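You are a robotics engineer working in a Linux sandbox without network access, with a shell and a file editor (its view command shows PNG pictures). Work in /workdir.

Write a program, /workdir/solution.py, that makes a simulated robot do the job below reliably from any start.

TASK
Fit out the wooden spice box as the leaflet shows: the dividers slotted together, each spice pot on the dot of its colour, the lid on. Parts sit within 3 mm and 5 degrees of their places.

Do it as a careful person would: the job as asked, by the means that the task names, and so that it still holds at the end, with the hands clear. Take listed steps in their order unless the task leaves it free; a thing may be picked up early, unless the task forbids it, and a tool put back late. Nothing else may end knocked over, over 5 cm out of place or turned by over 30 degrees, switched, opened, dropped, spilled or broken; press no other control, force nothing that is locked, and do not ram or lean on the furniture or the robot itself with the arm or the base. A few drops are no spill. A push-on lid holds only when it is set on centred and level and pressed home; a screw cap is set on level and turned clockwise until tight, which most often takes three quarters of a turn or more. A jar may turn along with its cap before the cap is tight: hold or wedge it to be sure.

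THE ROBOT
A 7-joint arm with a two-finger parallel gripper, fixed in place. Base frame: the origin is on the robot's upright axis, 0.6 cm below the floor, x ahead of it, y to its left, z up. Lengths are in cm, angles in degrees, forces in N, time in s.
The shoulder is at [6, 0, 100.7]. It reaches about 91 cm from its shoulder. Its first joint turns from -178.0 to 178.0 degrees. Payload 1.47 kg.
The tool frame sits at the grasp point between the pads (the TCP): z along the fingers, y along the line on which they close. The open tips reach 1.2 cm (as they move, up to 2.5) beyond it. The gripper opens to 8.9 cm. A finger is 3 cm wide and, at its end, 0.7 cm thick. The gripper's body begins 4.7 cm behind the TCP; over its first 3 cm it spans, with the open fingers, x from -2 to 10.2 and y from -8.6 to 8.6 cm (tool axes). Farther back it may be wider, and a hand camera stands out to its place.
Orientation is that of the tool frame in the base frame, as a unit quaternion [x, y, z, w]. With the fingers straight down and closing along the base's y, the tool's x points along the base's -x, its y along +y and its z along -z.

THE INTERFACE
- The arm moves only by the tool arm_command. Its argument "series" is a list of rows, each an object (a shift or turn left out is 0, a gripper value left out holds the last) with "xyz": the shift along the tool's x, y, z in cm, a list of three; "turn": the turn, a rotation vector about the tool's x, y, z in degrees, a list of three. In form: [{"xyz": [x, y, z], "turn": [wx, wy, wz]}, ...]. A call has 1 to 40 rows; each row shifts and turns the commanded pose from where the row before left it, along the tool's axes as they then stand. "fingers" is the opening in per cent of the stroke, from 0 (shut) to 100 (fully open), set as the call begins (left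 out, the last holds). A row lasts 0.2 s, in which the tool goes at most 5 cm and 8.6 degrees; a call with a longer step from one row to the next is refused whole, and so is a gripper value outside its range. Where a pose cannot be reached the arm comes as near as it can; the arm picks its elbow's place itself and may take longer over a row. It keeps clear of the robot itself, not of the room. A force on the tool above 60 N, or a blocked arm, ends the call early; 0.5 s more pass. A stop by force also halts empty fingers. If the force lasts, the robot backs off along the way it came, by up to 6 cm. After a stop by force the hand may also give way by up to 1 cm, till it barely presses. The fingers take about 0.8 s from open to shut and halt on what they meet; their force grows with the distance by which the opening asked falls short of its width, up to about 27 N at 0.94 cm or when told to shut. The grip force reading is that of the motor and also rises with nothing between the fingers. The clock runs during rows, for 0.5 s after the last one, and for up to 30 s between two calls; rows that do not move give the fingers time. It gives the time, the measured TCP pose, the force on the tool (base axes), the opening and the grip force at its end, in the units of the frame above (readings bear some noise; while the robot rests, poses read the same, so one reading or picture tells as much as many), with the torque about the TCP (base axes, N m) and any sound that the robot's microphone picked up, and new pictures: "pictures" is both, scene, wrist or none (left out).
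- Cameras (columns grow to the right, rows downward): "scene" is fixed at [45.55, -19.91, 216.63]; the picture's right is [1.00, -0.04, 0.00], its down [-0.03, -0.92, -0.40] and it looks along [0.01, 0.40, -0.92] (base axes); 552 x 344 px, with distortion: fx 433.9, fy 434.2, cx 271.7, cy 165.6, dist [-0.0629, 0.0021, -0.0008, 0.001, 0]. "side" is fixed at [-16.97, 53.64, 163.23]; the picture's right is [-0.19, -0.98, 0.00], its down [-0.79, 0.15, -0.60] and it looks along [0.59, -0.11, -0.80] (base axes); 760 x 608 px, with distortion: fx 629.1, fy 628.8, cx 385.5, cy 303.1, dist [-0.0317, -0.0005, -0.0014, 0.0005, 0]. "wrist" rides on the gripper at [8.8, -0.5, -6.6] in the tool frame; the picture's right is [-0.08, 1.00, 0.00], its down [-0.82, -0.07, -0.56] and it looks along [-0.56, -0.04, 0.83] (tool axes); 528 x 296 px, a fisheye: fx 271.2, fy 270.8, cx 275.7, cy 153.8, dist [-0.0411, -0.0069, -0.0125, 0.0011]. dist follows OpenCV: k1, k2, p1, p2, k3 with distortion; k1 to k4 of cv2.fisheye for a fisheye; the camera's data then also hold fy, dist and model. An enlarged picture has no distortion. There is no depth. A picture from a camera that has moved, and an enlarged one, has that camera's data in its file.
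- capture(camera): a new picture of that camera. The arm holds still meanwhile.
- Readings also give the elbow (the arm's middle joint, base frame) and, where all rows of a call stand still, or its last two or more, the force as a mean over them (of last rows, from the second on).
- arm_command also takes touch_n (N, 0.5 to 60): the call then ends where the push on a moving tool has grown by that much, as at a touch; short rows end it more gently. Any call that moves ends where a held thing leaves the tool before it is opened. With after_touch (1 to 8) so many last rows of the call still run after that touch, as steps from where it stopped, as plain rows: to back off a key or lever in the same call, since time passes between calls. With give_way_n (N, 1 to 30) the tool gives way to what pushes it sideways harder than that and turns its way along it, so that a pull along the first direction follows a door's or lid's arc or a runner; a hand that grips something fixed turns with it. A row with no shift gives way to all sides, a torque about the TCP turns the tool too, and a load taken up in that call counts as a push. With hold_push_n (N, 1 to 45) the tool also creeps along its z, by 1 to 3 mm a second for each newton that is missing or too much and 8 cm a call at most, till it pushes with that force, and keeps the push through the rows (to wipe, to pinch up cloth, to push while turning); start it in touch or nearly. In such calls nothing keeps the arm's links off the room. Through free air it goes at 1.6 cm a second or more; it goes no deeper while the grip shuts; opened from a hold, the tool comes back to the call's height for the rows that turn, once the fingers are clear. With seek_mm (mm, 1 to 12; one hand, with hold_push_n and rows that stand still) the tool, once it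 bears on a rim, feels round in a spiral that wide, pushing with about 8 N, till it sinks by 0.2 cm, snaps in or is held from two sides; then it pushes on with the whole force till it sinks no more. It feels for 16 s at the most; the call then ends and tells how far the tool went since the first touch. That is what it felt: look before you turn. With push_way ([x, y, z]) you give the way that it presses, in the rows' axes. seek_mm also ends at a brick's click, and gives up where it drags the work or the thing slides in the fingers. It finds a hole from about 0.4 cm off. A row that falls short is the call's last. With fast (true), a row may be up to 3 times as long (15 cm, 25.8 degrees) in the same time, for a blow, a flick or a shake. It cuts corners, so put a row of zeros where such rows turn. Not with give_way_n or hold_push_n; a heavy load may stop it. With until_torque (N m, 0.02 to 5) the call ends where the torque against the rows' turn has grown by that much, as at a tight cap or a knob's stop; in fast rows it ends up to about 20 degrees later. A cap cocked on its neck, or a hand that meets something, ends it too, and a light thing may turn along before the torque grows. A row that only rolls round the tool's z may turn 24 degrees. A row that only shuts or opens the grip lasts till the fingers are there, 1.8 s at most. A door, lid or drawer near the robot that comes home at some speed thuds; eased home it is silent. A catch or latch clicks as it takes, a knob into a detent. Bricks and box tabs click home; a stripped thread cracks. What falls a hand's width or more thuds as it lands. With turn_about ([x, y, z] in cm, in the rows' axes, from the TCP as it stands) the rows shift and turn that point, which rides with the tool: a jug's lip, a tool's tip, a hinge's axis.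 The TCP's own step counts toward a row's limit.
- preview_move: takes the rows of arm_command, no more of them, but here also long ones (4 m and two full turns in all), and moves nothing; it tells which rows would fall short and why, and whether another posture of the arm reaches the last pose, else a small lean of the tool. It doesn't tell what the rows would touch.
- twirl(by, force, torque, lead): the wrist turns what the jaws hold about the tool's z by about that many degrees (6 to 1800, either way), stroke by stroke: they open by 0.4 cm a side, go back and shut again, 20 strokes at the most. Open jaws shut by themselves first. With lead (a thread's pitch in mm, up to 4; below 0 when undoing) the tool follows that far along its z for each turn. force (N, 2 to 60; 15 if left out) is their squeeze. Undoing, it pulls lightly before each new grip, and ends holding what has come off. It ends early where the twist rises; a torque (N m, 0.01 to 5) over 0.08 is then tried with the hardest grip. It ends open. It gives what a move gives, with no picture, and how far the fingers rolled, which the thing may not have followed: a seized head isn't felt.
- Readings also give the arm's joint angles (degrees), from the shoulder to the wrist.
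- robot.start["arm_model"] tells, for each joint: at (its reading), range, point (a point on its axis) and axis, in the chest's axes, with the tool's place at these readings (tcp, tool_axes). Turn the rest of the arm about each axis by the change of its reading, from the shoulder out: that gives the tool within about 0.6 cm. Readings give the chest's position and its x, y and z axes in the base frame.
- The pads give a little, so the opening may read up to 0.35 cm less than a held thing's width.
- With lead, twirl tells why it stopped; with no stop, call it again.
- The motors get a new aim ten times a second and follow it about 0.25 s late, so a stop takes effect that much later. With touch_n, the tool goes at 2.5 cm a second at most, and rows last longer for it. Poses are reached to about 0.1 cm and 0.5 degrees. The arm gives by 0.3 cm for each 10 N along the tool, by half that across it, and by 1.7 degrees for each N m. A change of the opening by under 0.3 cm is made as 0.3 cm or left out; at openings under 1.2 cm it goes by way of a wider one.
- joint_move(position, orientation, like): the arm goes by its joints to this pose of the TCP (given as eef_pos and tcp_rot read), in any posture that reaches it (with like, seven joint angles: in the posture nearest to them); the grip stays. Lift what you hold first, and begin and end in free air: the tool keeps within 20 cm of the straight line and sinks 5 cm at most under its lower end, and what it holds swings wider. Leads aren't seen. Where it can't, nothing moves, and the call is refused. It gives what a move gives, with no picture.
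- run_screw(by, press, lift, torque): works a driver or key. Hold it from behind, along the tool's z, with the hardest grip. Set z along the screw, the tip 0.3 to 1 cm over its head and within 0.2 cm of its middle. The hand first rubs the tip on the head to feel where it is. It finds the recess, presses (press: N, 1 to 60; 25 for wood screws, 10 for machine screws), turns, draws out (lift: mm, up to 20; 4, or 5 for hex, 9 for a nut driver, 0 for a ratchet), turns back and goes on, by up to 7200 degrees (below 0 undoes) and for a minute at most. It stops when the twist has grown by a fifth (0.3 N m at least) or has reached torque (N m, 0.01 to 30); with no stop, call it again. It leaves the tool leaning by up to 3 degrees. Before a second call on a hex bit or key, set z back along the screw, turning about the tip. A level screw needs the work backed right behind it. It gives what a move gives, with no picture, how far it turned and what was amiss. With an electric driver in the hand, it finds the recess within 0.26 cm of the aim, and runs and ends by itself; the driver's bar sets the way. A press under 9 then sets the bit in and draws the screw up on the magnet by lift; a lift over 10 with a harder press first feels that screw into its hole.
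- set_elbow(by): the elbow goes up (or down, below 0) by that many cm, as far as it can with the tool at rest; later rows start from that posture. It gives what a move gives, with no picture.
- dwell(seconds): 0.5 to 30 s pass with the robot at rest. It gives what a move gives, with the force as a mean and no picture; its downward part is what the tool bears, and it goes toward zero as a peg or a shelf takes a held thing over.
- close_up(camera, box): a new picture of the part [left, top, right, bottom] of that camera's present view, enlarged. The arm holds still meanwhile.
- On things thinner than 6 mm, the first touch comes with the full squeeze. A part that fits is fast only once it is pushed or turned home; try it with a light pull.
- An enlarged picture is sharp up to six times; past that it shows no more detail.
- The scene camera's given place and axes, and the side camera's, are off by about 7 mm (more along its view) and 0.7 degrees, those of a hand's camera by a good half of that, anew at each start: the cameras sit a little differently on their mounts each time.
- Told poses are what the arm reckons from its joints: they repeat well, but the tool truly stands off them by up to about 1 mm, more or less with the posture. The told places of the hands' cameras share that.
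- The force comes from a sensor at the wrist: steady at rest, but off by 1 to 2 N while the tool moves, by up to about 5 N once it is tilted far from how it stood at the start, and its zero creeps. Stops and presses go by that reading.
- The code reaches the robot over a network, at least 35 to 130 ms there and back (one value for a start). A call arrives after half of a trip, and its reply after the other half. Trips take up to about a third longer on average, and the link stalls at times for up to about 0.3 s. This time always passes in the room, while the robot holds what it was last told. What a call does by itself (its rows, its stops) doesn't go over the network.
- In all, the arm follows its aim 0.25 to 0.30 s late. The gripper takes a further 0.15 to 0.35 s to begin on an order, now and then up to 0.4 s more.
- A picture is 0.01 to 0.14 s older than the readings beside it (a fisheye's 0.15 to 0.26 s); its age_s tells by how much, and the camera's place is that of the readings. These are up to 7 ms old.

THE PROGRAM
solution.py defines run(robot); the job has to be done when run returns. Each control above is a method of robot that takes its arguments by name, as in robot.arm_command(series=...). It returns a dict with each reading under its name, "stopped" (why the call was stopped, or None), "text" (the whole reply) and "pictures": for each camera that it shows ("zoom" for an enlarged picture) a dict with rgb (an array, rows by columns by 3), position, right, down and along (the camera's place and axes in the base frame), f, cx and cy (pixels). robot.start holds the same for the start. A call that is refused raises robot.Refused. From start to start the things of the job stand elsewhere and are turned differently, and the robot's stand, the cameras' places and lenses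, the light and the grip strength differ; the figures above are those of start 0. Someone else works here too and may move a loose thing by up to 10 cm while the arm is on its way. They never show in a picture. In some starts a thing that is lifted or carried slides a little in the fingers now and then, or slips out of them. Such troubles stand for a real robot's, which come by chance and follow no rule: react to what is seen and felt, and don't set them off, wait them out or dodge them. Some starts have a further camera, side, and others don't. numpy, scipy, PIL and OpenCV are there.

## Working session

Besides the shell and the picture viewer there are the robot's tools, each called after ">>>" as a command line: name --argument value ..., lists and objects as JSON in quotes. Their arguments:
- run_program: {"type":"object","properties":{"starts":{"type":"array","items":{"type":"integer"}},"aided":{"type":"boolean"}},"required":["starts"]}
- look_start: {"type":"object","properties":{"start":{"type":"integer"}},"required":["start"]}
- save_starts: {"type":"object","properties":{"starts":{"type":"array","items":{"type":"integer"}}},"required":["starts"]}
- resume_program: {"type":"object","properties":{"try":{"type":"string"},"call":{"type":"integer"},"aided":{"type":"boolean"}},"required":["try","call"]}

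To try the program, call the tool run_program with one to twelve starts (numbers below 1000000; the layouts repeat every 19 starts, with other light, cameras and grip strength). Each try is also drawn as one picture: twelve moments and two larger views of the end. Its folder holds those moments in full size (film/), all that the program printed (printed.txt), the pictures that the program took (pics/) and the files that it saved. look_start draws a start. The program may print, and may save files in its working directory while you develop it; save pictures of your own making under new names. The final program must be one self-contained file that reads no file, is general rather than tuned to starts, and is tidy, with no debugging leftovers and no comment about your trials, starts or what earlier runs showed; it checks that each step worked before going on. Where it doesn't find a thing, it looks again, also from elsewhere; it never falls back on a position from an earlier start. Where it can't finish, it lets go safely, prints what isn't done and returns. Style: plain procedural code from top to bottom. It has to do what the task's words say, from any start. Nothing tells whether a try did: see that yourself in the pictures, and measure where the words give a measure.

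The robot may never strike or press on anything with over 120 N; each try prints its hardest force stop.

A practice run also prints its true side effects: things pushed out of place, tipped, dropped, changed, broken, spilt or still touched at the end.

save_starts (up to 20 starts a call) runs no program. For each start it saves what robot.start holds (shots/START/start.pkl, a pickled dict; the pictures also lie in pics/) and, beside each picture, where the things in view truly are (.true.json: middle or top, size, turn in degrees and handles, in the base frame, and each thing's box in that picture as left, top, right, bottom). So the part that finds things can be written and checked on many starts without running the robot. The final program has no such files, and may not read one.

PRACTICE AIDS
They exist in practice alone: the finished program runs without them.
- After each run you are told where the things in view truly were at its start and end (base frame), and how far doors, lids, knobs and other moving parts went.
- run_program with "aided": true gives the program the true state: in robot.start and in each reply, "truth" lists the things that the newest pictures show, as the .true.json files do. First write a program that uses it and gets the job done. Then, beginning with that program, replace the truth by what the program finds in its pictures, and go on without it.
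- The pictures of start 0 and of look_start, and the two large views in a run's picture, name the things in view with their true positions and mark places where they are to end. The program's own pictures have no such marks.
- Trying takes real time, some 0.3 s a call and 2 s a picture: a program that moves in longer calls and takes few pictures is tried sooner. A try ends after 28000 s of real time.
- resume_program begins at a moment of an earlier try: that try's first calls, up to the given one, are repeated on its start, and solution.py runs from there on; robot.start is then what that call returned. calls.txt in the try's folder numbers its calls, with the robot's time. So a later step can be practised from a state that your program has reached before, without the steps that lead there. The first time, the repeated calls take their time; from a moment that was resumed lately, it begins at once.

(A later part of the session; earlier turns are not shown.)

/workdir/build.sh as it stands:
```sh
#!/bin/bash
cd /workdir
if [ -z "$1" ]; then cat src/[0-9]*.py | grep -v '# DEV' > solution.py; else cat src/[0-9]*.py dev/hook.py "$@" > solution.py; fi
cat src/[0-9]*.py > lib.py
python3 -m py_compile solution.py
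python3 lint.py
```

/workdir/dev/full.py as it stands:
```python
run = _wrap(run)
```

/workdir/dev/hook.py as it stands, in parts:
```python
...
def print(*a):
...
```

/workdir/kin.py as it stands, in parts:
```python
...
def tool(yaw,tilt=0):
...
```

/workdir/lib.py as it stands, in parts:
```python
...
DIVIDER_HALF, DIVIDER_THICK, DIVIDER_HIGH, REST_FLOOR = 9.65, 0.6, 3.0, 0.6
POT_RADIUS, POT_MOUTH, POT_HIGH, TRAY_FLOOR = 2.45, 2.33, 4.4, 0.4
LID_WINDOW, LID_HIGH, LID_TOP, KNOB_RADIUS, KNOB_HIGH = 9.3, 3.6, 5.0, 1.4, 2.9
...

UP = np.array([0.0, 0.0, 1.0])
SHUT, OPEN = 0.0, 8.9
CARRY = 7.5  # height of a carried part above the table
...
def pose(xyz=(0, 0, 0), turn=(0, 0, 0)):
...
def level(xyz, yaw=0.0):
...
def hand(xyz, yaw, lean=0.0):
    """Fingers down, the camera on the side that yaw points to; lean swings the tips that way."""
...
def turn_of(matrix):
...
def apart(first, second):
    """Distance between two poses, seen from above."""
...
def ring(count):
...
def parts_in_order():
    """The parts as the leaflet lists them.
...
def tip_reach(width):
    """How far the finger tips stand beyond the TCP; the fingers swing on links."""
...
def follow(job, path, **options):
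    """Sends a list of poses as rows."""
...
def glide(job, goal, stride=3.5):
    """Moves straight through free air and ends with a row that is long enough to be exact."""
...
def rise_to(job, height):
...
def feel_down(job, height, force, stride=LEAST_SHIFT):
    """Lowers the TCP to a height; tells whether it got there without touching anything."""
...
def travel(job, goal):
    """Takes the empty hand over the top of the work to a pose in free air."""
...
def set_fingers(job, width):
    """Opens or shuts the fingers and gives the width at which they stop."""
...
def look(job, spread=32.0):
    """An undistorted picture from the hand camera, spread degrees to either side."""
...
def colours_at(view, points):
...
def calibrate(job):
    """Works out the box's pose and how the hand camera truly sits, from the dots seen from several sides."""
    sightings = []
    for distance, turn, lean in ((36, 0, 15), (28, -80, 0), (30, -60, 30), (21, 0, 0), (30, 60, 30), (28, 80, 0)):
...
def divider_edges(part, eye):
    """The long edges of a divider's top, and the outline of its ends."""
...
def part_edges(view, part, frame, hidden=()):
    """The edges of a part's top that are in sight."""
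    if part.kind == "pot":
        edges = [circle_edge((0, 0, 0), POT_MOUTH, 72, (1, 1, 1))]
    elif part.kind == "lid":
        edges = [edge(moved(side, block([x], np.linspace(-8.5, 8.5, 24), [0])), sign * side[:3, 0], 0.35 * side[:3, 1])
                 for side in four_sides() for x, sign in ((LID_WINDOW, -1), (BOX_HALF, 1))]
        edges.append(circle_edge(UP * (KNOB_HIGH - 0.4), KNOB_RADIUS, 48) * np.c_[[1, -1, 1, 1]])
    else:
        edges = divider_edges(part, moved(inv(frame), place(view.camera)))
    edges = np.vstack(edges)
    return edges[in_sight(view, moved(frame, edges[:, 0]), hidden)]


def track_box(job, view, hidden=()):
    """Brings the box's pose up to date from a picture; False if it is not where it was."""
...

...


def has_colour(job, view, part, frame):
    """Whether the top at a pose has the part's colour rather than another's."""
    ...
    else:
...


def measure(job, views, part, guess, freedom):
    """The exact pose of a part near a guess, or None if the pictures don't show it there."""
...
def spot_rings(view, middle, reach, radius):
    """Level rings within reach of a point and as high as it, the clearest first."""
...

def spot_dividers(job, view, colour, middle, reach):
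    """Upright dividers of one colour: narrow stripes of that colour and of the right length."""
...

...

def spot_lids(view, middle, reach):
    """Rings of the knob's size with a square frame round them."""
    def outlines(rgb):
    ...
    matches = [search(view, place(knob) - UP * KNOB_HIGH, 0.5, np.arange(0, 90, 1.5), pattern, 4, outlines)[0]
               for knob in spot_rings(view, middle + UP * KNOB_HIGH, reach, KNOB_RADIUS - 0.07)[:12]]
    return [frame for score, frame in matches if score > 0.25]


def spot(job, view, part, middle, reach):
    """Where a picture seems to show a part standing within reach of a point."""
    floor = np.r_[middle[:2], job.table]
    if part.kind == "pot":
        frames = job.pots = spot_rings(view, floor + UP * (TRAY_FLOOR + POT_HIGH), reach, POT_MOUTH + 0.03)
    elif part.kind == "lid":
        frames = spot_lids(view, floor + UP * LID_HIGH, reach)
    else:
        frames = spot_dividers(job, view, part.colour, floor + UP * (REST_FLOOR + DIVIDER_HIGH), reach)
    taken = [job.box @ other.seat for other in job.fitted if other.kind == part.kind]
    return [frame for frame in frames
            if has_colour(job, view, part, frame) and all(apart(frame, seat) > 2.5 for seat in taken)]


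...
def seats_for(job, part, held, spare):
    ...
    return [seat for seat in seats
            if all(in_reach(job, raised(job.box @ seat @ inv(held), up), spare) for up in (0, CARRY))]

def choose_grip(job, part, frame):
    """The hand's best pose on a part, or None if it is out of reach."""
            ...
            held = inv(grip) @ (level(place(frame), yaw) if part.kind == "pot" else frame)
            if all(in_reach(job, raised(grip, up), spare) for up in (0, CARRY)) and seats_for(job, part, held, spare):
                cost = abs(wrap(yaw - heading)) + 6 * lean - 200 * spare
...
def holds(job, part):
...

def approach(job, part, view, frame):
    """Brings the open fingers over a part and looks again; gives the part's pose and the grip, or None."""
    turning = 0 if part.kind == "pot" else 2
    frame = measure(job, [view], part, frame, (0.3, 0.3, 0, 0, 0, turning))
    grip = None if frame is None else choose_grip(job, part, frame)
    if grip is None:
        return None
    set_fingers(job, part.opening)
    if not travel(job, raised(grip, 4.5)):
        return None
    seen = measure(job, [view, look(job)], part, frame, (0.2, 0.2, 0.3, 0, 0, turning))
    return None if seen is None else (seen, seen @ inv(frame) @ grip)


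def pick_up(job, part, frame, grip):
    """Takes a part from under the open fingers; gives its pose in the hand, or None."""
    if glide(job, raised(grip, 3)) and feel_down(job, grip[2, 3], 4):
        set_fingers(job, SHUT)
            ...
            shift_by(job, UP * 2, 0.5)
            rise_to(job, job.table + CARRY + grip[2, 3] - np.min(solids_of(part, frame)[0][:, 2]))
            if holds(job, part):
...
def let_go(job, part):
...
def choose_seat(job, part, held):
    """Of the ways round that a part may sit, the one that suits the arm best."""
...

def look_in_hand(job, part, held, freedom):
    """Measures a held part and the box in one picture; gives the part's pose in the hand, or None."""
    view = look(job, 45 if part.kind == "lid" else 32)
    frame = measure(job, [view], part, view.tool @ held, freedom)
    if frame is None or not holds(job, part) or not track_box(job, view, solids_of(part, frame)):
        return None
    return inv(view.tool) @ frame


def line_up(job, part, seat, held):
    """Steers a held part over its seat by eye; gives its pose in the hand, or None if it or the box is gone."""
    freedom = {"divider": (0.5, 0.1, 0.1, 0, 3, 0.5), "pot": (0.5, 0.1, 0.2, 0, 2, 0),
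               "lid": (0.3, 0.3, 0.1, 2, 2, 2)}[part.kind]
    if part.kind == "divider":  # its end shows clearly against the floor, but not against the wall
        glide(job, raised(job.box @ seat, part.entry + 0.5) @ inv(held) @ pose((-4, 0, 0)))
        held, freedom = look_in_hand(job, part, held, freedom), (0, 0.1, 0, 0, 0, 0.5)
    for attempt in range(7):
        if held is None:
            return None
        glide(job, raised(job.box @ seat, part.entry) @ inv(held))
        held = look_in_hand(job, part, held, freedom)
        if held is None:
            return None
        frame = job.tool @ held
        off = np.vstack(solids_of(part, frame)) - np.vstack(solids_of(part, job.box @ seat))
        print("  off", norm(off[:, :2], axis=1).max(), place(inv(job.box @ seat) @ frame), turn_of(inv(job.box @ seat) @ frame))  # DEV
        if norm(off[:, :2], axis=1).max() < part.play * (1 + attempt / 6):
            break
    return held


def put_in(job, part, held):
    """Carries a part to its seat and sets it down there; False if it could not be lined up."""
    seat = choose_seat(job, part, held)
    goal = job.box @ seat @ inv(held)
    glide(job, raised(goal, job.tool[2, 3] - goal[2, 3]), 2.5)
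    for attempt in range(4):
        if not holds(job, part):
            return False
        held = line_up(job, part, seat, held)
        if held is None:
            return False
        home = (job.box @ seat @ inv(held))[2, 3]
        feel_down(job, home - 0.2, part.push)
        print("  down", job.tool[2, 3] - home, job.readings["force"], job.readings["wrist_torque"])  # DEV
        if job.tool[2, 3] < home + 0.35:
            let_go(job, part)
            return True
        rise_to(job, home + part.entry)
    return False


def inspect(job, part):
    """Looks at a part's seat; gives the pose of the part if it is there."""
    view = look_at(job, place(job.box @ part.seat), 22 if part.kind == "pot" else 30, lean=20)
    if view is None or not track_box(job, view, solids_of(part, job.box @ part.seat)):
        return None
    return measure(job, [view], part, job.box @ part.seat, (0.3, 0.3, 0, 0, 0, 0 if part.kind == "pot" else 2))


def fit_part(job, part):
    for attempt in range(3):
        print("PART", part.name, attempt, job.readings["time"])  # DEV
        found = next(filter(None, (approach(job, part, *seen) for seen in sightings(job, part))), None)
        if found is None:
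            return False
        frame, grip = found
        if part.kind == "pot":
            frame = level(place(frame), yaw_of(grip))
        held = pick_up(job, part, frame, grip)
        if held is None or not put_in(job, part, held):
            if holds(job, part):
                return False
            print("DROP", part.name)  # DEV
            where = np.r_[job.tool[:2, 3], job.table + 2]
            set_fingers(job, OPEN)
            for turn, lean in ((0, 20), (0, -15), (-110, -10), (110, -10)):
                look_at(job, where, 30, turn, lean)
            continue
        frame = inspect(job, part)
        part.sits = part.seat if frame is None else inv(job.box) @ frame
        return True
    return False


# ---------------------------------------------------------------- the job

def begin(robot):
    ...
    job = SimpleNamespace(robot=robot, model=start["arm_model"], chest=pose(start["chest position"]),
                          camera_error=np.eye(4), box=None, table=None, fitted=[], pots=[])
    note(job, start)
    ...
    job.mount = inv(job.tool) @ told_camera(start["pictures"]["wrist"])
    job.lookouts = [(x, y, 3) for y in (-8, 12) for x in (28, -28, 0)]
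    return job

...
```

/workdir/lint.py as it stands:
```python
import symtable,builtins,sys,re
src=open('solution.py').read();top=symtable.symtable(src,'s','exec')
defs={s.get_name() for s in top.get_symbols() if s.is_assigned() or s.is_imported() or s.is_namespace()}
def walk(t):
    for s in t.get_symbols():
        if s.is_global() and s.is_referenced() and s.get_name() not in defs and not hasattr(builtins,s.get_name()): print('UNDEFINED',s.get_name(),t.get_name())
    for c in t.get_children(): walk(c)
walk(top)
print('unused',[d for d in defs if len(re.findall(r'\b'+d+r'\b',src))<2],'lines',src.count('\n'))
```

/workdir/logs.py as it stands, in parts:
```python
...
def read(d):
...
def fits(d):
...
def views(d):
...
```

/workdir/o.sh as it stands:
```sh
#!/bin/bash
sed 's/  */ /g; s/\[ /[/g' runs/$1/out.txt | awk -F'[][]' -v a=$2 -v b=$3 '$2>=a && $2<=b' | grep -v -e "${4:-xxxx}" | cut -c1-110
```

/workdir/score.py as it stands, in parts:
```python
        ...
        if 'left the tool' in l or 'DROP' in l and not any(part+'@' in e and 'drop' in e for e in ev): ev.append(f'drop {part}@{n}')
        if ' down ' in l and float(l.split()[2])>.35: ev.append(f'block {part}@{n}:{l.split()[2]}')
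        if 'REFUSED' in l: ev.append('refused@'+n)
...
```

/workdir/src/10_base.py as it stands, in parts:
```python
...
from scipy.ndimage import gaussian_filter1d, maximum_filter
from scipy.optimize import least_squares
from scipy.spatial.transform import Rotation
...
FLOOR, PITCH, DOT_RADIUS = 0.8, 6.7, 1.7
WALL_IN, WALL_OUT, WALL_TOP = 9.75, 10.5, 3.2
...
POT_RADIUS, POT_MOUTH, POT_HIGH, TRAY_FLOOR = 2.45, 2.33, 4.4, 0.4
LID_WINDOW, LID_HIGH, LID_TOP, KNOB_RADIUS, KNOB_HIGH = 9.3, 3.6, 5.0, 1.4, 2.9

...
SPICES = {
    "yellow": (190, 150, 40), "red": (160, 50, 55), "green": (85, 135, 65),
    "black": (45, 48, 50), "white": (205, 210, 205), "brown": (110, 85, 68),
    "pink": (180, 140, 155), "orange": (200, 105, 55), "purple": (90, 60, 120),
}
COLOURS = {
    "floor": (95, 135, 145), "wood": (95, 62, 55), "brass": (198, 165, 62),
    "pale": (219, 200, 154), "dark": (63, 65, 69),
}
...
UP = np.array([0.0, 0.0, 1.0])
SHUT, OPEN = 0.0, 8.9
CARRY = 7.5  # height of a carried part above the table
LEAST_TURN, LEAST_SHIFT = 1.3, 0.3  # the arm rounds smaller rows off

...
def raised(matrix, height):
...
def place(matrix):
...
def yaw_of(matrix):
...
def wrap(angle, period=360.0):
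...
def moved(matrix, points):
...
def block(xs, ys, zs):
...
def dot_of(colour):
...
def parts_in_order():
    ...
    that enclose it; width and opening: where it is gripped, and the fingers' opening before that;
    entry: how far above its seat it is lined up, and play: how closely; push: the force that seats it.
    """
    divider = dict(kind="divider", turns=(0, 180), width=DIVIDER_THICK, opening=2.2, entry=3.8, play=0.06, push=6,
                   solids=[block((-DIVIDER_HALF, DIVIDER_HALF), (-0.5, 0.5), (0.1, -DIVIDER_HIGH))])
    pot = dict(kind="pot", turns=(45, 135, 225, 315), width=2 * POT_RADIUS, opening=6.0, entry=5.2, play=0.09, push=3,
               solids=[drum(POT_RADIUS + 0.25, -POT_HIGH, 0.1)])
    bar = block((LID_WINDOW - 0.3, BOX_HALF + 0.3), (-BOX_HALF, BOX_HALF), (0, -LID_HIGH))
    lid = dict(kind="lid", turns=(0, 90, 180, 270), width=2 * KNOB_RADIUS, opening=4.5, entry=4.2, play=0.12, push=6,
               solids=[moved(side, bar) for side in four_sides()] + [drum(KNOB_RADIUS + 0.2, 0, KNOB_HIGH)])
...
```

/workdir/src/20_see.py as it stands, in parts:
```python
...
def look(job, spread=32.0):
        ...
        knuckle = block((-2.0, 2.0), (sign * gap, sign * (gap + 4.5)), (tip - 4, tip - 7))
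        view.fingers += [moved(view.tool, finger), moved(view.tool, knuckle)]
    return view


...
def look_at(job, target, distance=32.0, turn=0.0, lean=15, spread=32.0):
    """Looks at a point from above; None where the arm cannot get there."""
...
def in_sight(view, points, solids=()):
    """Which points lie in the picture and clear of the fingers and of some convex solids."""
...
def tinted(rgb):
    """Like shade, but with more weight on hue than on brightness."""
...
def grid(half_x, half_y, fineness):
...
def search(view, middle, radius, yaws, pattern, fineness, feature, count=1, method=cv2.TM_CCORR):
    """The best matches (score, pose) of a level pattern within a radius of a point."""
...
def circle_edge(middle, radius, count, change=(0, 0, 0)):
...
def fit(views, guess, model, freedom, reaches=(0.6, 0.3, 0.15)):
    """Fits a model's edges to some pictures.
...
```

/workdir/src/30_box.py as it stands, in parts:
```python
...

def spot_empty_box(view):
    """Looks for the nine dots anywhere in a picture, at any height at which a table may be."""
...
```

```bash
cd /workdir && cat > slides.py <<'E'
import logs,sys,glob,numpy as np
from scipy.spatial.transform import Rotation as R
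np.set_printoptions(precision=2,suppress=True,linewidth=200)
for d in sorted(sum([glob.glob(f'runs/{a}*') for a in sys.argv[1:]],[])):
    try:L=logs.read(d)
    except Exception: continue
    last=None;out=[];picks=0
    for n,(name,k,r) in enumerate(L):
        if 'eef_pos' not in r or not r.get('truth'): continue
        if 'left the tool' in r['text'] and last: out.append(f'DROP {last[0]} pick{picks} @{n} t+{r["time"]-t0:.1f}')
        if r['grip_force']<10 or r['width']<.3: last=None;continue
        T=[t for t in r['truth'] if any(w in t['name'] for w in('pale d','dark d','spice pot','box lid'))]
        t=min(T,key=lambda t:np.linalg.norm(np.subtract(t['centre'],r['eef_pos'])+(0,0,2.5)))
        off=R.from_quat(r['tcp_rot']).inv().apply(np.subtract(t['centre'],r['eef_pos']))
        if last is None: t0=r['time'];picks+=1
        elif last[0]==t['name'] and (np.linalg.norm(off-last[1])>.2 or abs(t['tilt']-last[2])>1) and 'touch_n' not in k: out.append(f'slide {t["name"]} pick{picks} @{n} t+{r["time"]-t0:.1f} {off-last[1]} tilt {last[2]}->{t["tilt"]}')
        last=(t['name'],off,t['tilt'])
    print(d,picks);[print('   ',o) for o in out]
E
python3 slides.py 007 008 009 010 011
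```

```text
runs/007_start2 0
runs/007_start4 0
runs/007_start7 0
runs/008_start2 1
runs/009_start2 4
runs/010_start2 2
    DROP pale divider pick2 @54 t+6.0
runs/010_start7 14
    slide pale divider pick2 @59 t+10.3 [-0.01 -0.02 -0.03] tilt 0->2
    slide dark divider pick3 @89 t+19.2 [ 0.02  0.06 -0.04] tilt 2->0
    DROP dark divider pick4 @109 t+2.9
runs/011_start0 1
    slide pale divider pick1 @33 t+11.3 [ 0.05 -0.06  0.38] tilt 0->3
    slide pale divider pick1 @45 t+25.7 [-0.06 -0.02  0.29] tilt 2->4
runs/011_start1 4
    slide pale divider pick1 @33 t+10.1 [0.06 0.03 0.04] tilt 0->3
    slide dark divider pick3 @77 t+10.9 [ 0.01  0.02 -0.02] tilt 0->2
    slide dark divider pick4 @99 t+11.0 [ 0.07 -0.    0.08] tilt 0->2
    slide dark divider pick4 @111 t+22.1 [ 0.03  0.05 -0.01] tilt 2->4
runs/011_start3 15
    slide pale divider pick1 @30 t+1.4 [ 0.03 -0.04  0.49] tilt 0->2
    slide pale divider pick1 @43 t+20.6 [-0.   -0.02 -0.04] tilt 0->4
    slide pale divider pick2 @65 t+10.4 [-0.02 -0.07 -0.02] tilt 0->2
    DROP brown spice pot pick9 @228 t+3.0
    slide yellow spice pot pick12 @298 t+10.6 [-0.04  0.06  0.  ] tilt 0->5
    DROP spice box lid pick14 @340 t+2.8
runs/011_start4 15
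    slide pale divider pick1 @33 t+10.5 [-0.06  0.01 -0.03] tilt 0->2
    slide pale divider pick2 @55 t+10.3 [ 0.08 -0.01  0.06] tilt 0->2
    slide dark divider pick4 @107 t+10.3 [-0.01  0.    0.08] tilt 0->2
    slide yellow spice pot pick5 @137 t+10.5 [ 0.04 -0.   -0.04] tilt 0->4
    DROP white spice pot pick9 @220 t+1.4
    slide pink spice pot pick12 @287 t+9.5 [0.05 0.08 0.04] tilt 0->5
    DROP purple spice pot pick14 @325 t+2.7
runs/011_start5 14
    slide pale divider pick2 @57 t+10.1 [ 0.01  0.06 -0.03] tilt 0->3
    slide dark divider pick4 @109 t+10.7 [-0.08 -0.07 -0.01] tilt 0->2
    slide pink spice pot pick11 @263 t+9.5 [-0.04  0.02 -0.03] tilt 0->4
    slide purple spice pot pick13 @308 t+14.4 [-0.05 -0.03 -0.05] tilt 0->15
    slide purple spice pot pick13 @313 t+23.6 [-0.03  0.03 -0.04] tilt 15->21
    slide purple spice pot pick13 @314 t+25.2 [-0.09  0.09 -0.08] tilt 21->17
    slide purple spice pot pick13 @316 t+27.2 [-0.12 -0.03  0.  ] tilt 17->11
runs/011_start6 1
    slide pale divider pick1 @33 t+10.2 [-0.01 -0.02 -0.01] tilt 0->3
    slide pale divider pick1 @47 t+25.3 [ 0.07 -0.06  0.49] tilt 1->4
    slide pale divider pick1 @53 t+32.8 [-0.    0.06 -0.04] tilt 2->4
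    slide pale divider pick1 @63 t+44.2 [ 0.03  0.01 -0.02] tilt 2->4
```

```bash
cd /workdir && python3 - <<'E'
import re
s=open('slides.py').read()
s=s.replace("""tilt {last[2]}->{t["tilt"]}')""","""tilt {last[2]}->{t["tilt"]} tool {last[3]:.1f}->{lean:.1f}')""").replace("last=(t['name'],off,t['tilt'])","last=(t['name'],off,t['tilt'],lean)").replace("        if last is None: t0","        lean=np.degrees(np.arcsin(R.from_quat(r['tcp_rot']).as_matrix()[2,0]))\n        if last is None: t0")
open('slides.py','w').write(s)
E
python3 slides.py 010 011 | cut -c1-110; ./o.sh 011_start5 298 320
```

```text
runs/010_start2 2
    DROP pale divider pick2 @54 t+6.0
runs/010_start7 14
    slide pale divider pick2 @59 t+10.3 [-0.01 -0.02 -0.03] tilt 0->2 tool 0.0->1.6
    slide dark divider pick3 @89 t+19.2 [ 0.02  0.06 -0.04] tilt 2->0 tool 0.5->-0.8
    DROP dark divider pick4 @109 t+2.9
runs/011_start0 1
    slide pale divider pick1 @33 t+11.3 [ 0.05 -0.06  0.38] tilt 0->3 tool 0.0->0.6
    slide pale divider pick1 @45 t+25.7 [-0.06 -0.02  0.29] tilt 2->4 tool 0.7->1.5
runs/011_start1 4
    slide pale divider pick1 @33 t+10.1 [0.06 0.03 0.04] tilt 0->3 tool 0.3->2.9
    slide dark divider pick3 @77 t+10.9 [ 0.01  0.02 -0.02] tilt 0->2 tool 3.1->4.8
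    slide dark divider pick4 @99 t+11.0 [ 0.07 -0.    0.08] tilt 0->2 tool -0.1->-2.5
    slide dark divider pick4 @111 t+22.1 [ 0.03  0.05 -0.01] tilt 2->4 tool -2.6->-4.7
runs/011_start3 15
    slide pale divider pick1 @30 t+1.4 [ 0.03 -0.04  0.49] tilt 0->2 tool 0.0->0.0
    slide pale divider pick1 @43 t+20.6 [-0.   -0.02 -0.04] tilt 0->4 tool 3.0->6.3
    slide pale divider pick2 @65 t+10.4 [-0.02 -0.07 -0.02] tilt 0->2 tool -0.1->1.5
    DROP brown spice pot pick9 @228 t+3.0
    slide yellow spice pot pick12 @298 t+10.6 [-0.04  0.06  0.  ] tilt 0->5 tool 0.3->-4.8
    DROP spice box lid pick14 @340 t+2.8
runs/011_start4 15
    slide pale divider pick1 @33 t+10.5 [-0.06  0.01 -0.03] tilt 0->2 tool 0.3->1.8
    slide pale divider pick2 @55 t+10.3 [ 0.08 -0.01  0.06] tilt 0->2 tool 0.4->2.0
    slide dark divider pick4 @107 t+10.3 [-0.01  0.    0.08] tilt 0->2 tool 0.2->1.8
    slide yellow spice pot pick5 @137 t+10.5 [ 0.04 -0.   -0.04] tilt 0->4 tool -0.1->-4.5
    DROP white spice pot pick9 @220 t+1.4
    slide pink spice pot pick12 @287 t+9.5 [0.05 0.08 0.04] tilt 0->5 tool 0.1->-4.6
    DROP purple spice pot pick14 @325 t+2.7
runs/011_start5 14
    slide pale divider pick2 @57 t+10.1 [ 0.01  0.06 -0.03] tilt 0->3 tool -0.2->-3.2
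    slide dark divider pick4 @109 t+10.7 [-0.08 -0.07 -0.01] tilt 0->2 tool -0.1->-2.2
    slide pink spice pot pick11 @263 t+9.5 [-0.04  0.02 -0.03] tilt 0->4 tool 0.1->-4.4
    slide purple spice pot pick13 @308 t+14.4 [-0.05 -0.03 -0.05] tilt 0->15 tool -0.1->14.8
    slide purple spice pot pick13 @313 t+23.6 [-0.03  0.03 -0.04] tilt 15->21 tool 15.1->21.0
    slide purple spice pot pick13 @314 t+25.2 [-0.09  0.09 -0.08] tilt 21->17 tool 21.0->21.7
    slide purple spice pot pick13 @316 t+27.2 [-0.12 -0.03  0.  ] tilt 17->11 tool 21.7->22.7
runs/011_start6 1
    slide pale divider pick1 @33 t+10.2 [-0.01 -0.02 -0.01] tilt 0->3 tool -0.0->2.8
    slide pale divider pick1 @47 t+25.3 [ 0.07 -0.06  0.49] tilt 1->4 tool 2.9->4.0
    slide pale divider pick1 @53 t+32.8 [-0.    0.06 -0.04] tilt 2->4 tool 3.9->6.6
    slide pale divider pick1 @63 t+44.2 [ 0.03  0.01 -0.02] tilt 2->4 tool 6.8->8.6
[298] see purple pot 0.903 [-0.01 -0.06 0.02] [0. 0. 0.]
[301] grip 4.86 [0.02 0. 1.28] 180.0 [-0.6, -0.2, -0.1]
[306] see purple pot 1.0 [-0.01 -0.06 0.01] [-0. 0.27 0. ]
[306] box 0.396 [-0.17 -0.17 0. ] 1.146
[306] PART lid 0 550.0
[311] see lid 0.824 [0.08 0.04 0. ] [0. 0. 0.14]
[315] see lid 0.519 [-0.16 -0.07 0.23] [0. 0. 0.14]
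[319] DROP lid
```

```bash
cd /workdir && cat > ed.py <<'E'
import re
def sub(f,a,b):
    f='src/'+f+'.py';s=open(f).read()
    assert s.count(a)==1,(f,a,s.count(a))
    open(f,'w').write(s.replace(a,b))
def func(f,name,new):
    """replace a top-level function by new text"""
    f='src/'+f+'.py';s=open(f).read()
    m=re.search(r'^def '+name+r'\(.*?(?=^\n\n\S|\Z)',s,re.S|re.M);assert m,name
    new=new.strip('\n')+'\n' if new.strip() else ''
    s=s[:m.start()]+new+s[m.end():]
    open(f,'w').write(re.sub(r'\n{4,}','\n\n\n',s))
E
python3 - <<'E'
from ed import *
sub('10_base',"9.3, 3.6, 5.0, 1.4, 2.9","9.37, 3.7, 5.1, 1.4, 2.8")
sub('10_base',"CARRY = 7.5  # height of a carried part above the table\n","")
sub('10_base',"entry=3.8, play=0.06, push=6,","entry=4.8, play=0.06, engaged=2.0,")
sub('10_base',"entry=5.2, play=0.09, push=3,","entry=5.6, play=0.09, engaged=1.4,")
sub('10_base',"entry=4.2, play=0.12, push=6,","entry=4.4, play=0.12, engaged=1.3,")
sub('10_base',"""    entry: how far above its seat it is lined up, and play: how closely; push: the force that seats it.
""","""    entry: how far above its seat it is carried and lined up, and play: how closely;
    engaged: the height above its seat below which nothing is left in its way.
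""")
sub('10_base',"import least_squares","import least_squares, linear_sum_assignment")
sub('20_see',"""        view.fingers += [moved(view.tool, finger), moved(view.tool, knuckle)]
""","""        view.fingers += [moved(view.tool, finger), moved(view.tool, knuckle)]
    view.fingers.append(moved(view.tool, block((-2, 2.7), (-8.6, 8.6), (-3.7, -6))))
""")
func('30_box','spot_empty_box','''
def box_pattern(fitted):
    """The box from above, with some parts in it."""
    x, y = grid(WALL_OUT, WALL_OUT, 2)
    pattern = np.where((np.maximum(abs(x), abs(y)) < WALL_IN)[..., None], COLOURS["floor"], COLOURS["wood"])
    for colour, rgb in SPICES.items():
        pattern[np.hypot(x - dot_of(colour)[0], y - dot_of(colour)[1]) < DOT_RADIUS] = rgb
    for part in fitted:
        local = moved(inv(part.seat), np.dstack([x, y, 0 * x]))
        distance = abs(local[..., 1]) if part.kind == "divider" else norm(local[..., :2], axis=-1)
        pattern[distance < part.width / 2] = {**SPICES, **COLOURS}[part.colour]
    return tinted(cv2.GaussianBlur(np.float32(pattern), (0, 0), 0.8))


def spot_empty_box(view):
    """Looks for the nine dots anywhere in a picture, at any height at which a table may be."""
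    eye, along = place(view.camera), view.camera[:3, 2]
    matches = []
    for height in (66, 72, 78, 84):
        distance = (eye[2] - height) / max(-along[2], 0.5)
        matches += search(view, np.r_[(eye + along * distance)[:2], height], min(75, 0.6 * distance),
                          range(0, 360, 10), box_pattern([]), 2, tinted, method=cv2.TM_CCOEFF_NORMED)
    score, box = max(matches, key=lambda entry: entry[0])
    box, (share,) = fit([view], box, dot_edges, (9, 9, 15, 0, 0, 15), (1.2, 0.9, 0.6, 0.5))
    return box if score > 0.4 and share > 0.6 else None
''')
sub('40_parts',"""        edges.append(circle_edge(UP * (KNOB_HIGH - 0.4), KNOB_RADIUS, 48) * np.c_[[1, -1, 1, 1]])
    else:
        edges = divider_edges(part, moved(inv(frame), place(view.camera)))
""","""        knob = circle_edge(UP * (KNOB_HIGH - 0.5), KNOB_RADIUS, 48) * np.c_[[1, -1, 1, 1]]
        edges.append(knob[knob[:, 1] @ eye > 0])
    else:
        edges = divider_edges(part, eye)
""")
sub('40_parts','''that are in sight."""
    if part.kind == "pot":
        edges = [circle''','''that are in sight."""
    eye = moved(inv(frame), place(view.camera))
    if part.kind == "pot":
        edges = [circle''')
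func('40_parts','track_box','''
def box_edges(job, view, box, hidden=()):
    """The edges of the box and of the pots in it that are in sight."""
    solids = [*hidden, *(solid for part in job.fitted for solid in solids_of(part, box @ part.seat))]
    edges = [dot_edges(view, box, solids), wall_edges(view, box, solids)]
    for part in job.fitted:
        if part.kind == "pot":
            rim = circle_edge(place(part.sits), POT_MOUTH, 24, (1, 1, 1))
            edges.append(rim[in_sight(view, moved(box, rim[:, 0]), hidden)])
    return np.vstack(edges)


def track_box(job, view, hidden=()):
    """Brings the box's pose up to date from a picture; False if it is not where it was."""
    box, (share,) = fit([view], job.box, lambda view, box: box_edges(job, view, box, hidden), (0.2, 0.2, 0, 0, 0, 0.5))
    print("  box", share, place(inv(job.box) @ box), wrap(yaw_of(box) - yaw_of(job.box)))  # DEV
    if share > 0.45:
        job.box = box
    return share > 0.45


def find_box_again(job):
    """Looks for the box round the place where it was."""
    print("EVENT refind")  # DEV
    for turn in (0, 70, -70):
        view = look_at(job, place(job.box), 38, turn, 22)
        if view is None:
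            continue
        (_, top), = search(view, moved(job.box, UP * 2.5), 14, yaw_of(job.box) + np.arange(-44, 45, 2),
                           box_pattern(job.fitted), 2, tinted, method=cv2.TM_CCOEFF_NORMED)
        box, (share,) = fit([view], raised(top, -2.5), lambda view, box: box_edges(job, view, box),
                            (1, 1, 0, 0, 0, 4), (0.9, 0.6, 0.3, 0.2))
        if share > 0.5:
            job.box = box
            return True
    return False
''')
E
./build.sh dev/full.py; cat t5.py | head -30
```

```text
UNDEFINED CARRY seats_for
UNDEFINED CARRY choose_grip
UNDEFINED CARRY pick_up
unused ['find_box_again', 'linear_sum_assignment', '_views'] lines 1028
from lib import *
import logs,pickle,glob
np.set_printoptions(precision=2,suppress=True,linewidth=220)
L=logs.read('runs/011_start4')
for i in (351,354,355,357): print(i,L[i][0],len(L[i][1].get('series',[])),L[i][2]['eef_pos'],L[i][2]['joint angles'])
for i in (352,356,363): print([t['centre'] for t in L[i][2]['truth'] if 'lid' in t['name']],place(logs.views('runs/011_start4')[i][0]['camera']),place(logs.views('runs/011_start4')[i][0]['tool']))
print(L[356][2]['text'][:300], L[356][2]['pictures']['zoom'])
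for d in glob.glob('runs/01[01]_*'):
    L=logs.read(d);last={}
    for i,(n,k,r) in enumerate(L):
        if 'eef_pos' in r: p=r['eef_pos']
        for t in r.get('truth',[]):
            if 'centre' not in t or t['name'].endswith('divider'): continue
            if t['name'] in last and norm(np.subtract(last[t['name']],t['centre']))>.7 and abs(last[t['name']][2]-t['centre'][2])<.2: print(d,i,t['name'],last[t['name']],t['centre'])
            last[t['name']]=t['centre']
D=pickle.load(open('cols_011.pkl','rb'))
for off in (12,40,80):
  for wb in (1,.6):
    for wl in (.15,.3,.5):
        def f(c):
            c=np.asarray(c,float);m=c.mean(-1,keepdims=True);s=np.log(c+8+m*off/100);return np.stack([s[...,0]-s[...,1],wb*(s[...,2]-(s[...,0]+s[...,1])/2),wl*s.mean(-1)],-1)
        R=[];E=[]
        for d,n,c,rgb,ref in D:
            e={k:norm(f(rgb)-f(ref[k])) for k in SPICES};k=min([k for k in e if k!=c],key=e.get);R.append((round(e[c]/e[k],2),c,k));E.append(e[c])
        R.sort();print(off,wb,wl,*R[-1],*R[-30],round(max(E),2))
```

```bash
cd /workdir && python3 - <<'E'
from ed import *
func('40_parts','has_colour','')
sub('40_parts','def spot_dividers(','''def hue(rgb):
    """A colour on a scale on which the camera's white balance matters little."""
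    return np.log(rgb + 8 + 0.8 * np.mean(rgb)) @ [[1, -0.3, 0.05], [-1, -0.3, 0.05], [0, 0.6, 0.05]]


def spot_pots(job, view, colour, middle, reach):
    """Upright pots of one colour. The nine colours are shared out among all the pots in sight."""
    job.pots = spot_rings(view, middle, reach, POT_MOUTH + 0.03)
    spice = np.vstack([ring(12) * 0.6, ring(12) * 1.2]) - UP * 0.3
    hues = [hue(np.median(colours_at(view, moved(pot, spice)), axis=0)) for pot in job.pots]
    gaps = np.reshape([norm(seen - hue(job.colours[name])) for seen in hues for name in SPICES], (-1, len(SPICES)))
    shared = dict(zip(*linear_sum_assignment(np.minimum(gaps, 0.3) ** 2)))
    wanted = list(SPICES).index(colour)
    print("  pots", len(hues), [round(float(gaps[k]), 2) for k in shared.items()])  # DEV
    return [job.pots[index] for index in np.argsort(gaps[:, wanted])
            if shared.get(index, wanted) == wanted and gaps[index, wanted] < 0.2]


def spot_dividers(''')
func('40_parts','spot','''
def spot(job, view, part, middle, reach):
    """Where a picture seems to show a part standing within reach of a point."""
    floor = np.r_[middle[:2], job.table]
    if part.kind == "pot":
        frames = spot_pots(job, view, part.colour, floor + UP * (TRAY_FLOOR + POT_HIGH), reach)
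    elif part.kind == "lid":
        frames = spot_lids(job, view, floor + UP * LID_HIGH, reach)
    else:
        frames = spot_dividers(job, view, part.colour, floor + UP * (REST_FLOOR + DIVIDER_HIGH), reach)
    taken = [job.box @ other.seat for other in job.fitted if other.kind == part.kind]
    return [frame for frame in frames if all(apart(frame, seat) > 2.5 for seat in taken)]
''')
sub('40_parts','''def spot_lids(view, middle, reach):
    """Rings of the knob's size with a square frame round them."""''','''def spot_lids(job, view, middle, reach):
    """Brass rings of the knob's size with a square frame round them."""''')
sub('40_parts','''KNOB_RADIUS - 0.07)[:12]]
''','''KNOB_RADIUS - 0.07)
               if norm(hue(colours_at(view, moved(knob, ring(8) * 0.6)).mean(axis=0)) - hue(job.colours["brass"])) < 0.2]
''')
func('40_parts','sightings','''
def sightings(job, part, lookouts):
    """Looks at some points in turn, and yields pictures and poses that seem to show a part standing there."""
    for middle in lookouts:
        view = look_at(job, middle, 37)
        for frame in spot(job, view, part, middle, 24) if view else []:
            yield view, frame
        rise_to(job, job.table + 30)
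''')
sub('50_handle',"spare) for up in (0, CARRY))]","spare) for up in (0, part.entry))]")
sub('50_handle',"for up in (0, CARRY)) and","for up in (0, 7)) and")
func('50_handle','approach','''
def approach(job, part, view, frame):
    """Brings the open fingers over a part and looks again; gives the part's pose and the grip, or None."""
    turning = 0 if part.kind == "pot" else 2
    frame = measure(job, [view], part, frame, (0.3, 0.3, 0, 0, 0, turning))
    grip = None if frame is None else choose_grip(job, part, frame)
    if grip is None:
        return None
    set_fingers(job, part.opening)
    if not travel(job, raised(grip, 4.5)):
        return None
    seen = measure(job, [view, look(job)], part, frame, (0.2, 0.2, 0.3, 0, 0, turning))
    if seen is None:
        return None
    grip = seen @ inv(frame) @ grip
    return level(place(seen), yaw_of(grip)) if part.kind == "pot" else seen, grip
''')
sub('50_handle',"rise_to(job, job.table + CARRY + grip[2, 3] - np.min(solids_of(part, frame)[0][:, 2]))","rise_to(job, (job.box @ part.seat)[2, 3] + part.entry + grip[2, 3] - frame[2, 3])")
func('50_handle','look_in_hand','''
def look_in_hand(job, part, held, freedom):
    """Measures a held part and the box in one picture; gives the part's pose in the hand and whether the box was there."""
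    view = look(job, 45 if part.kind == "lid" else 32)
    frame = measure(job, [view], part, view.tool @ held, freedom)
    if frame is None:
        print("EVENT unseen in hand")  # DEV
        frame = view.tool @ held
    return inv(view.tool) @ frame, track_box(job, view, solids_of(part, frame))
''')
func('50_handle','line_up','''
def line_up(job, part, seat, held):
    """Steers a held part over its seat by eye; gives its pose in the hand, or None if it or the box is gone."""
    freedom = {"divider": (0, 0.1, 0, 0, 0, 0.5), "pot": (0.4, 0.1, 0.3, 0, 0, 0), "lid": (0.3, 0.3, 0.2, 1, 1, 2)}
    if part.kind == "divider":  # its end shows clearly against the floor, but not against the wall
        if not glide(job, raised(job.box @ seat, part.entry + 0.3) @ inv(held) @ pose((-4, 0, 0)), 2.5):
            return None
        held, _ = look_in_hand(job, part, held, (0.5, 0.1, 0, 0, 0, 0.5))
    for attempt in range(8):
        if not glide(job, raised(job.box @ seat, part.entry) @ inv(held), 2.5) or not holds(job, part):
            return None
        held, box_seen = look_in_hand(job, part, held, freedom[part.kind])
        off = np.vstack(solids_of(part, job.tool @ held)) - np.vstack(solids_of(part, job.box @ seat))
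        print("  off", norm(off[:, :2], axis=1).max(), place(inv(job.box @ seat) @ job.tool @ held), turn_of(inv(job.box @ seat) @ job.tool @ held))  # DEV
        if not box_seen:
            if not find_box_again(job) or not travel(job, raised(job.box @ seat, part.entry) @ inv(held)):
                return None
        elif norm(off[:, :2], axis=1).max() < part.play * (1 + attempt / 4):
            return held
    return None
''')
func('50_handle','put_in','''
def put_in(job, part, held):
    """Carries a part to its seat and lets it go there; False if it did not go in."""
    seat = choose_seat(job, part, held)
    for attempt in range(5):
        if not holds(job, part):
            return False
        lined_up = line_up(job, part, seat, held)
        if lined_up is None:
            continue
        held = lined_up
        home = (job.box @ seat @ inv(held))[2, 3]
        feel_down(job, home - 0.2, 3.5)
        print("  down", job.tool[2, 3] - home, job.readings["force"], job.readings["wrist_torque"])  # DEV
        if job.tool[2, 3] < home + part.engaged or not holds(job, part):
            let_go(job, part)
            return True
        rise_to(job, home + part.entry)
    return False


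def press_home(job, part, force):
    """Presses on the middle of a seated part with the shut fingers; tells whether it is down."""
    top = moved(job.box @ part.seat, UP * (KNOB_HIGH if part.kind == "lid" else 0))
    goal = hand(top + UP * tip_reach(SHUT), yaw_of(job.tool))
    glide(job, raised(goal, 3))
    set_fingers(job, SHUT)
    if not feel_down(job, goal[2, 3] - 0.9, 3):
        follow(job, [job.aim] * 10, hold_push_n=force)
    proud = job.tool[2, 3] - goal[2, 3]
    print("  press", proud, job.readings["force"])  # DEV
    rise_to(job, goal[2, 3] + 4)
    return abs(proud) < 0.4
''')
func('50_handle','inspect','''
def is_seated(job, part):
    """Looks at a part's seat and tells whether the part is there."""
    for attempt in range(2):
        view = look_at(job, place(job.box @ part.seat), 22 if part.kind == "pot" else 30, lean=20)
        if view and (part.kind == "lid" or track_box(job, view, solids_of(part, job.box @ part.seat))):
            frame = measure(job, [view], part, job.box @ part.seat, (0.3, 0.3, 0, 0, 0, 0 if part.kind == "pot" else 2))
            if frame is None:
                return False
            part.sits = inv(job.box) @ frame
            off = place(inv(part.seat) @ part.sits)
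            return (abs(off[1]) if part.kind == "divider" else norm(off)) < 0.2
        if not find_box_again(job):
            break
    return False
''')
func('50_handle','fit_part','''
def fit_part(job, part):
    """Fetches a part and seats it, starting over where that fails."""
    lookouts = sorted(moved(job.box, LOOKOUTS), key=lambda point: norm(point - job.fetched_from) > 18)
    for attempt in range(4):
        print("PART", part.name, attempt, job.readings["time"])  # DEV
        found = next(filter(None, (approach(job, part, *seen) for seen in sightings(job, part, lookouts))), None)
        if found is None:
            return False
        job.fetched_from = place(found[0])
        held = pick_up(job, part, *found)
        if held is not None and put_in(job, part, held):
            if (part.kind == "pot" or press_home(job, part, 10)) and is_seated(job, part):
                return True
            print("EVENT unseated", part.name)  # DEV
            where = np.r_[place(job.box @ part.seat)[:2], job.table + 2]
        elif holds(job, part):
            return False
        else:
            print("DROP", part.name)  # DEV
            where = np.r_[job.tool[:2, 3], job.table + 2]
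            set_fingers(job, OPEN)
            for turn in (-150, -90, -30, 30, 90, 150):
                look_at(job, where, 34, turn, -11)
        lookouts = [where]
    return False
''')
sub('80_begin',"    job.lookouts = [(x, y, 3) for y in (-8, 12) for x in (28, -28, 0)]\n","")
sub('80_begin',"fitted=[], pots=[])","fitted=[], pots=[], fetched_from=np.zeros(3))")
sub('10_base',"UP = np.array(","LOOKOUTS = [(x, y, 3) for y in (-8, 12) for x in (28, -28, 0)]  # where parts are sought, in the box's frame\n\nUP = np.array(")
E
sed -i "s/float(l.split()\[2\])>.35/float(l.split()[2])>1.3/" score.py
./build.sh dev/full.py
cat > t7.py <<'E'
from lib import *
import lib,logs,glob,time
lib.print=lambda *a:None
np.set_printoptions(precision=2,suppress=True,linewidth=200)
rng=np.random.default_rng(0)
P={p.name:p for p in parts_in_order()}
for d in sorted(glob.glob('runs/011_start[345]')):
    L=logs.read(d);S=[];R=[]
    for x in logs.fits(d):
        if x.who!='track_box': continue
        v,j=logs.at(d,x.n)
        b=[t for t in L[x.n][2]['truth'] if 'wooden' in t['name']]
        if len(j.fitted)<4 or not b: continue
        part=parts_in_order()[len(j.fitted)]
        j.box=level(np.r_[b[0]['centre'][:2],j.box[2,3]],yaw_of(logs.at(d,min(n for n in logs.views(d) if n>30))[1].box))
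        hid=solids_of(part,j.box@part.seat if x.by=='inspect' else raised(j.box@part.seat,5.2))
        box,(s,)=fit([v],j.box,lambda v,b:box_edges(j,v,b,hid),(.2,.2,0,0,0,.5));S.append(f'{s:.2f}/{apart(box,j.box):.2f}')
    print(d,*S)
E
python3 t7.py
```

```text
unused ['_views'] lines 1055
runs/011_start3 0.70/0.06 0.80/0.06 0.59/0.07 0.77/0.05 0.87/0.07 0.86/0.06 0.81/0.05 0.91/0.05 0.74/0.08 0.73/0.06 0.73/0.06 0.82/0.08 0.82/0.08 0.81/0.07 0.75/0.07 0.83/0.07 0.85/0.07 0.66/0.07 0.67/0.08 0.68/0.07 0.89/0.09
runs/011_start4 0.90/0.08 0.88/0.11 0.93/0.06 0.85/0.04 0.94/0.01 0.66/0.01 0.73/0.04 0.90/0.03 0.93/0.07 0.98/0.05 0.95/0.05 0.94/0.03 0.97/0.04 0.89/0.04 0.89/0.05 0.91/0.08 0.91/0.09 0.93/0.07 0.88/0.06 0.94/0.08 0.85/0.05 0.84/0.02
runs/011_start5 0.87/0.02 0.86/0.02 0.93/0.03 0.82/0.01 0.82/0.03 0.91/0.02 0.74/0.04 0.89/0.01 0.95/0.02 0.94/0.02 0.96/0.01 0.88/0.02 0.96/0.03 0.89/0.04 0.89/0.03 0.89/0.01 0.82/0.05 0.90/0.01 0.86/0.04 0.88/0.04 0.89/0.02 0.80/0.05 0.68/0.01
```

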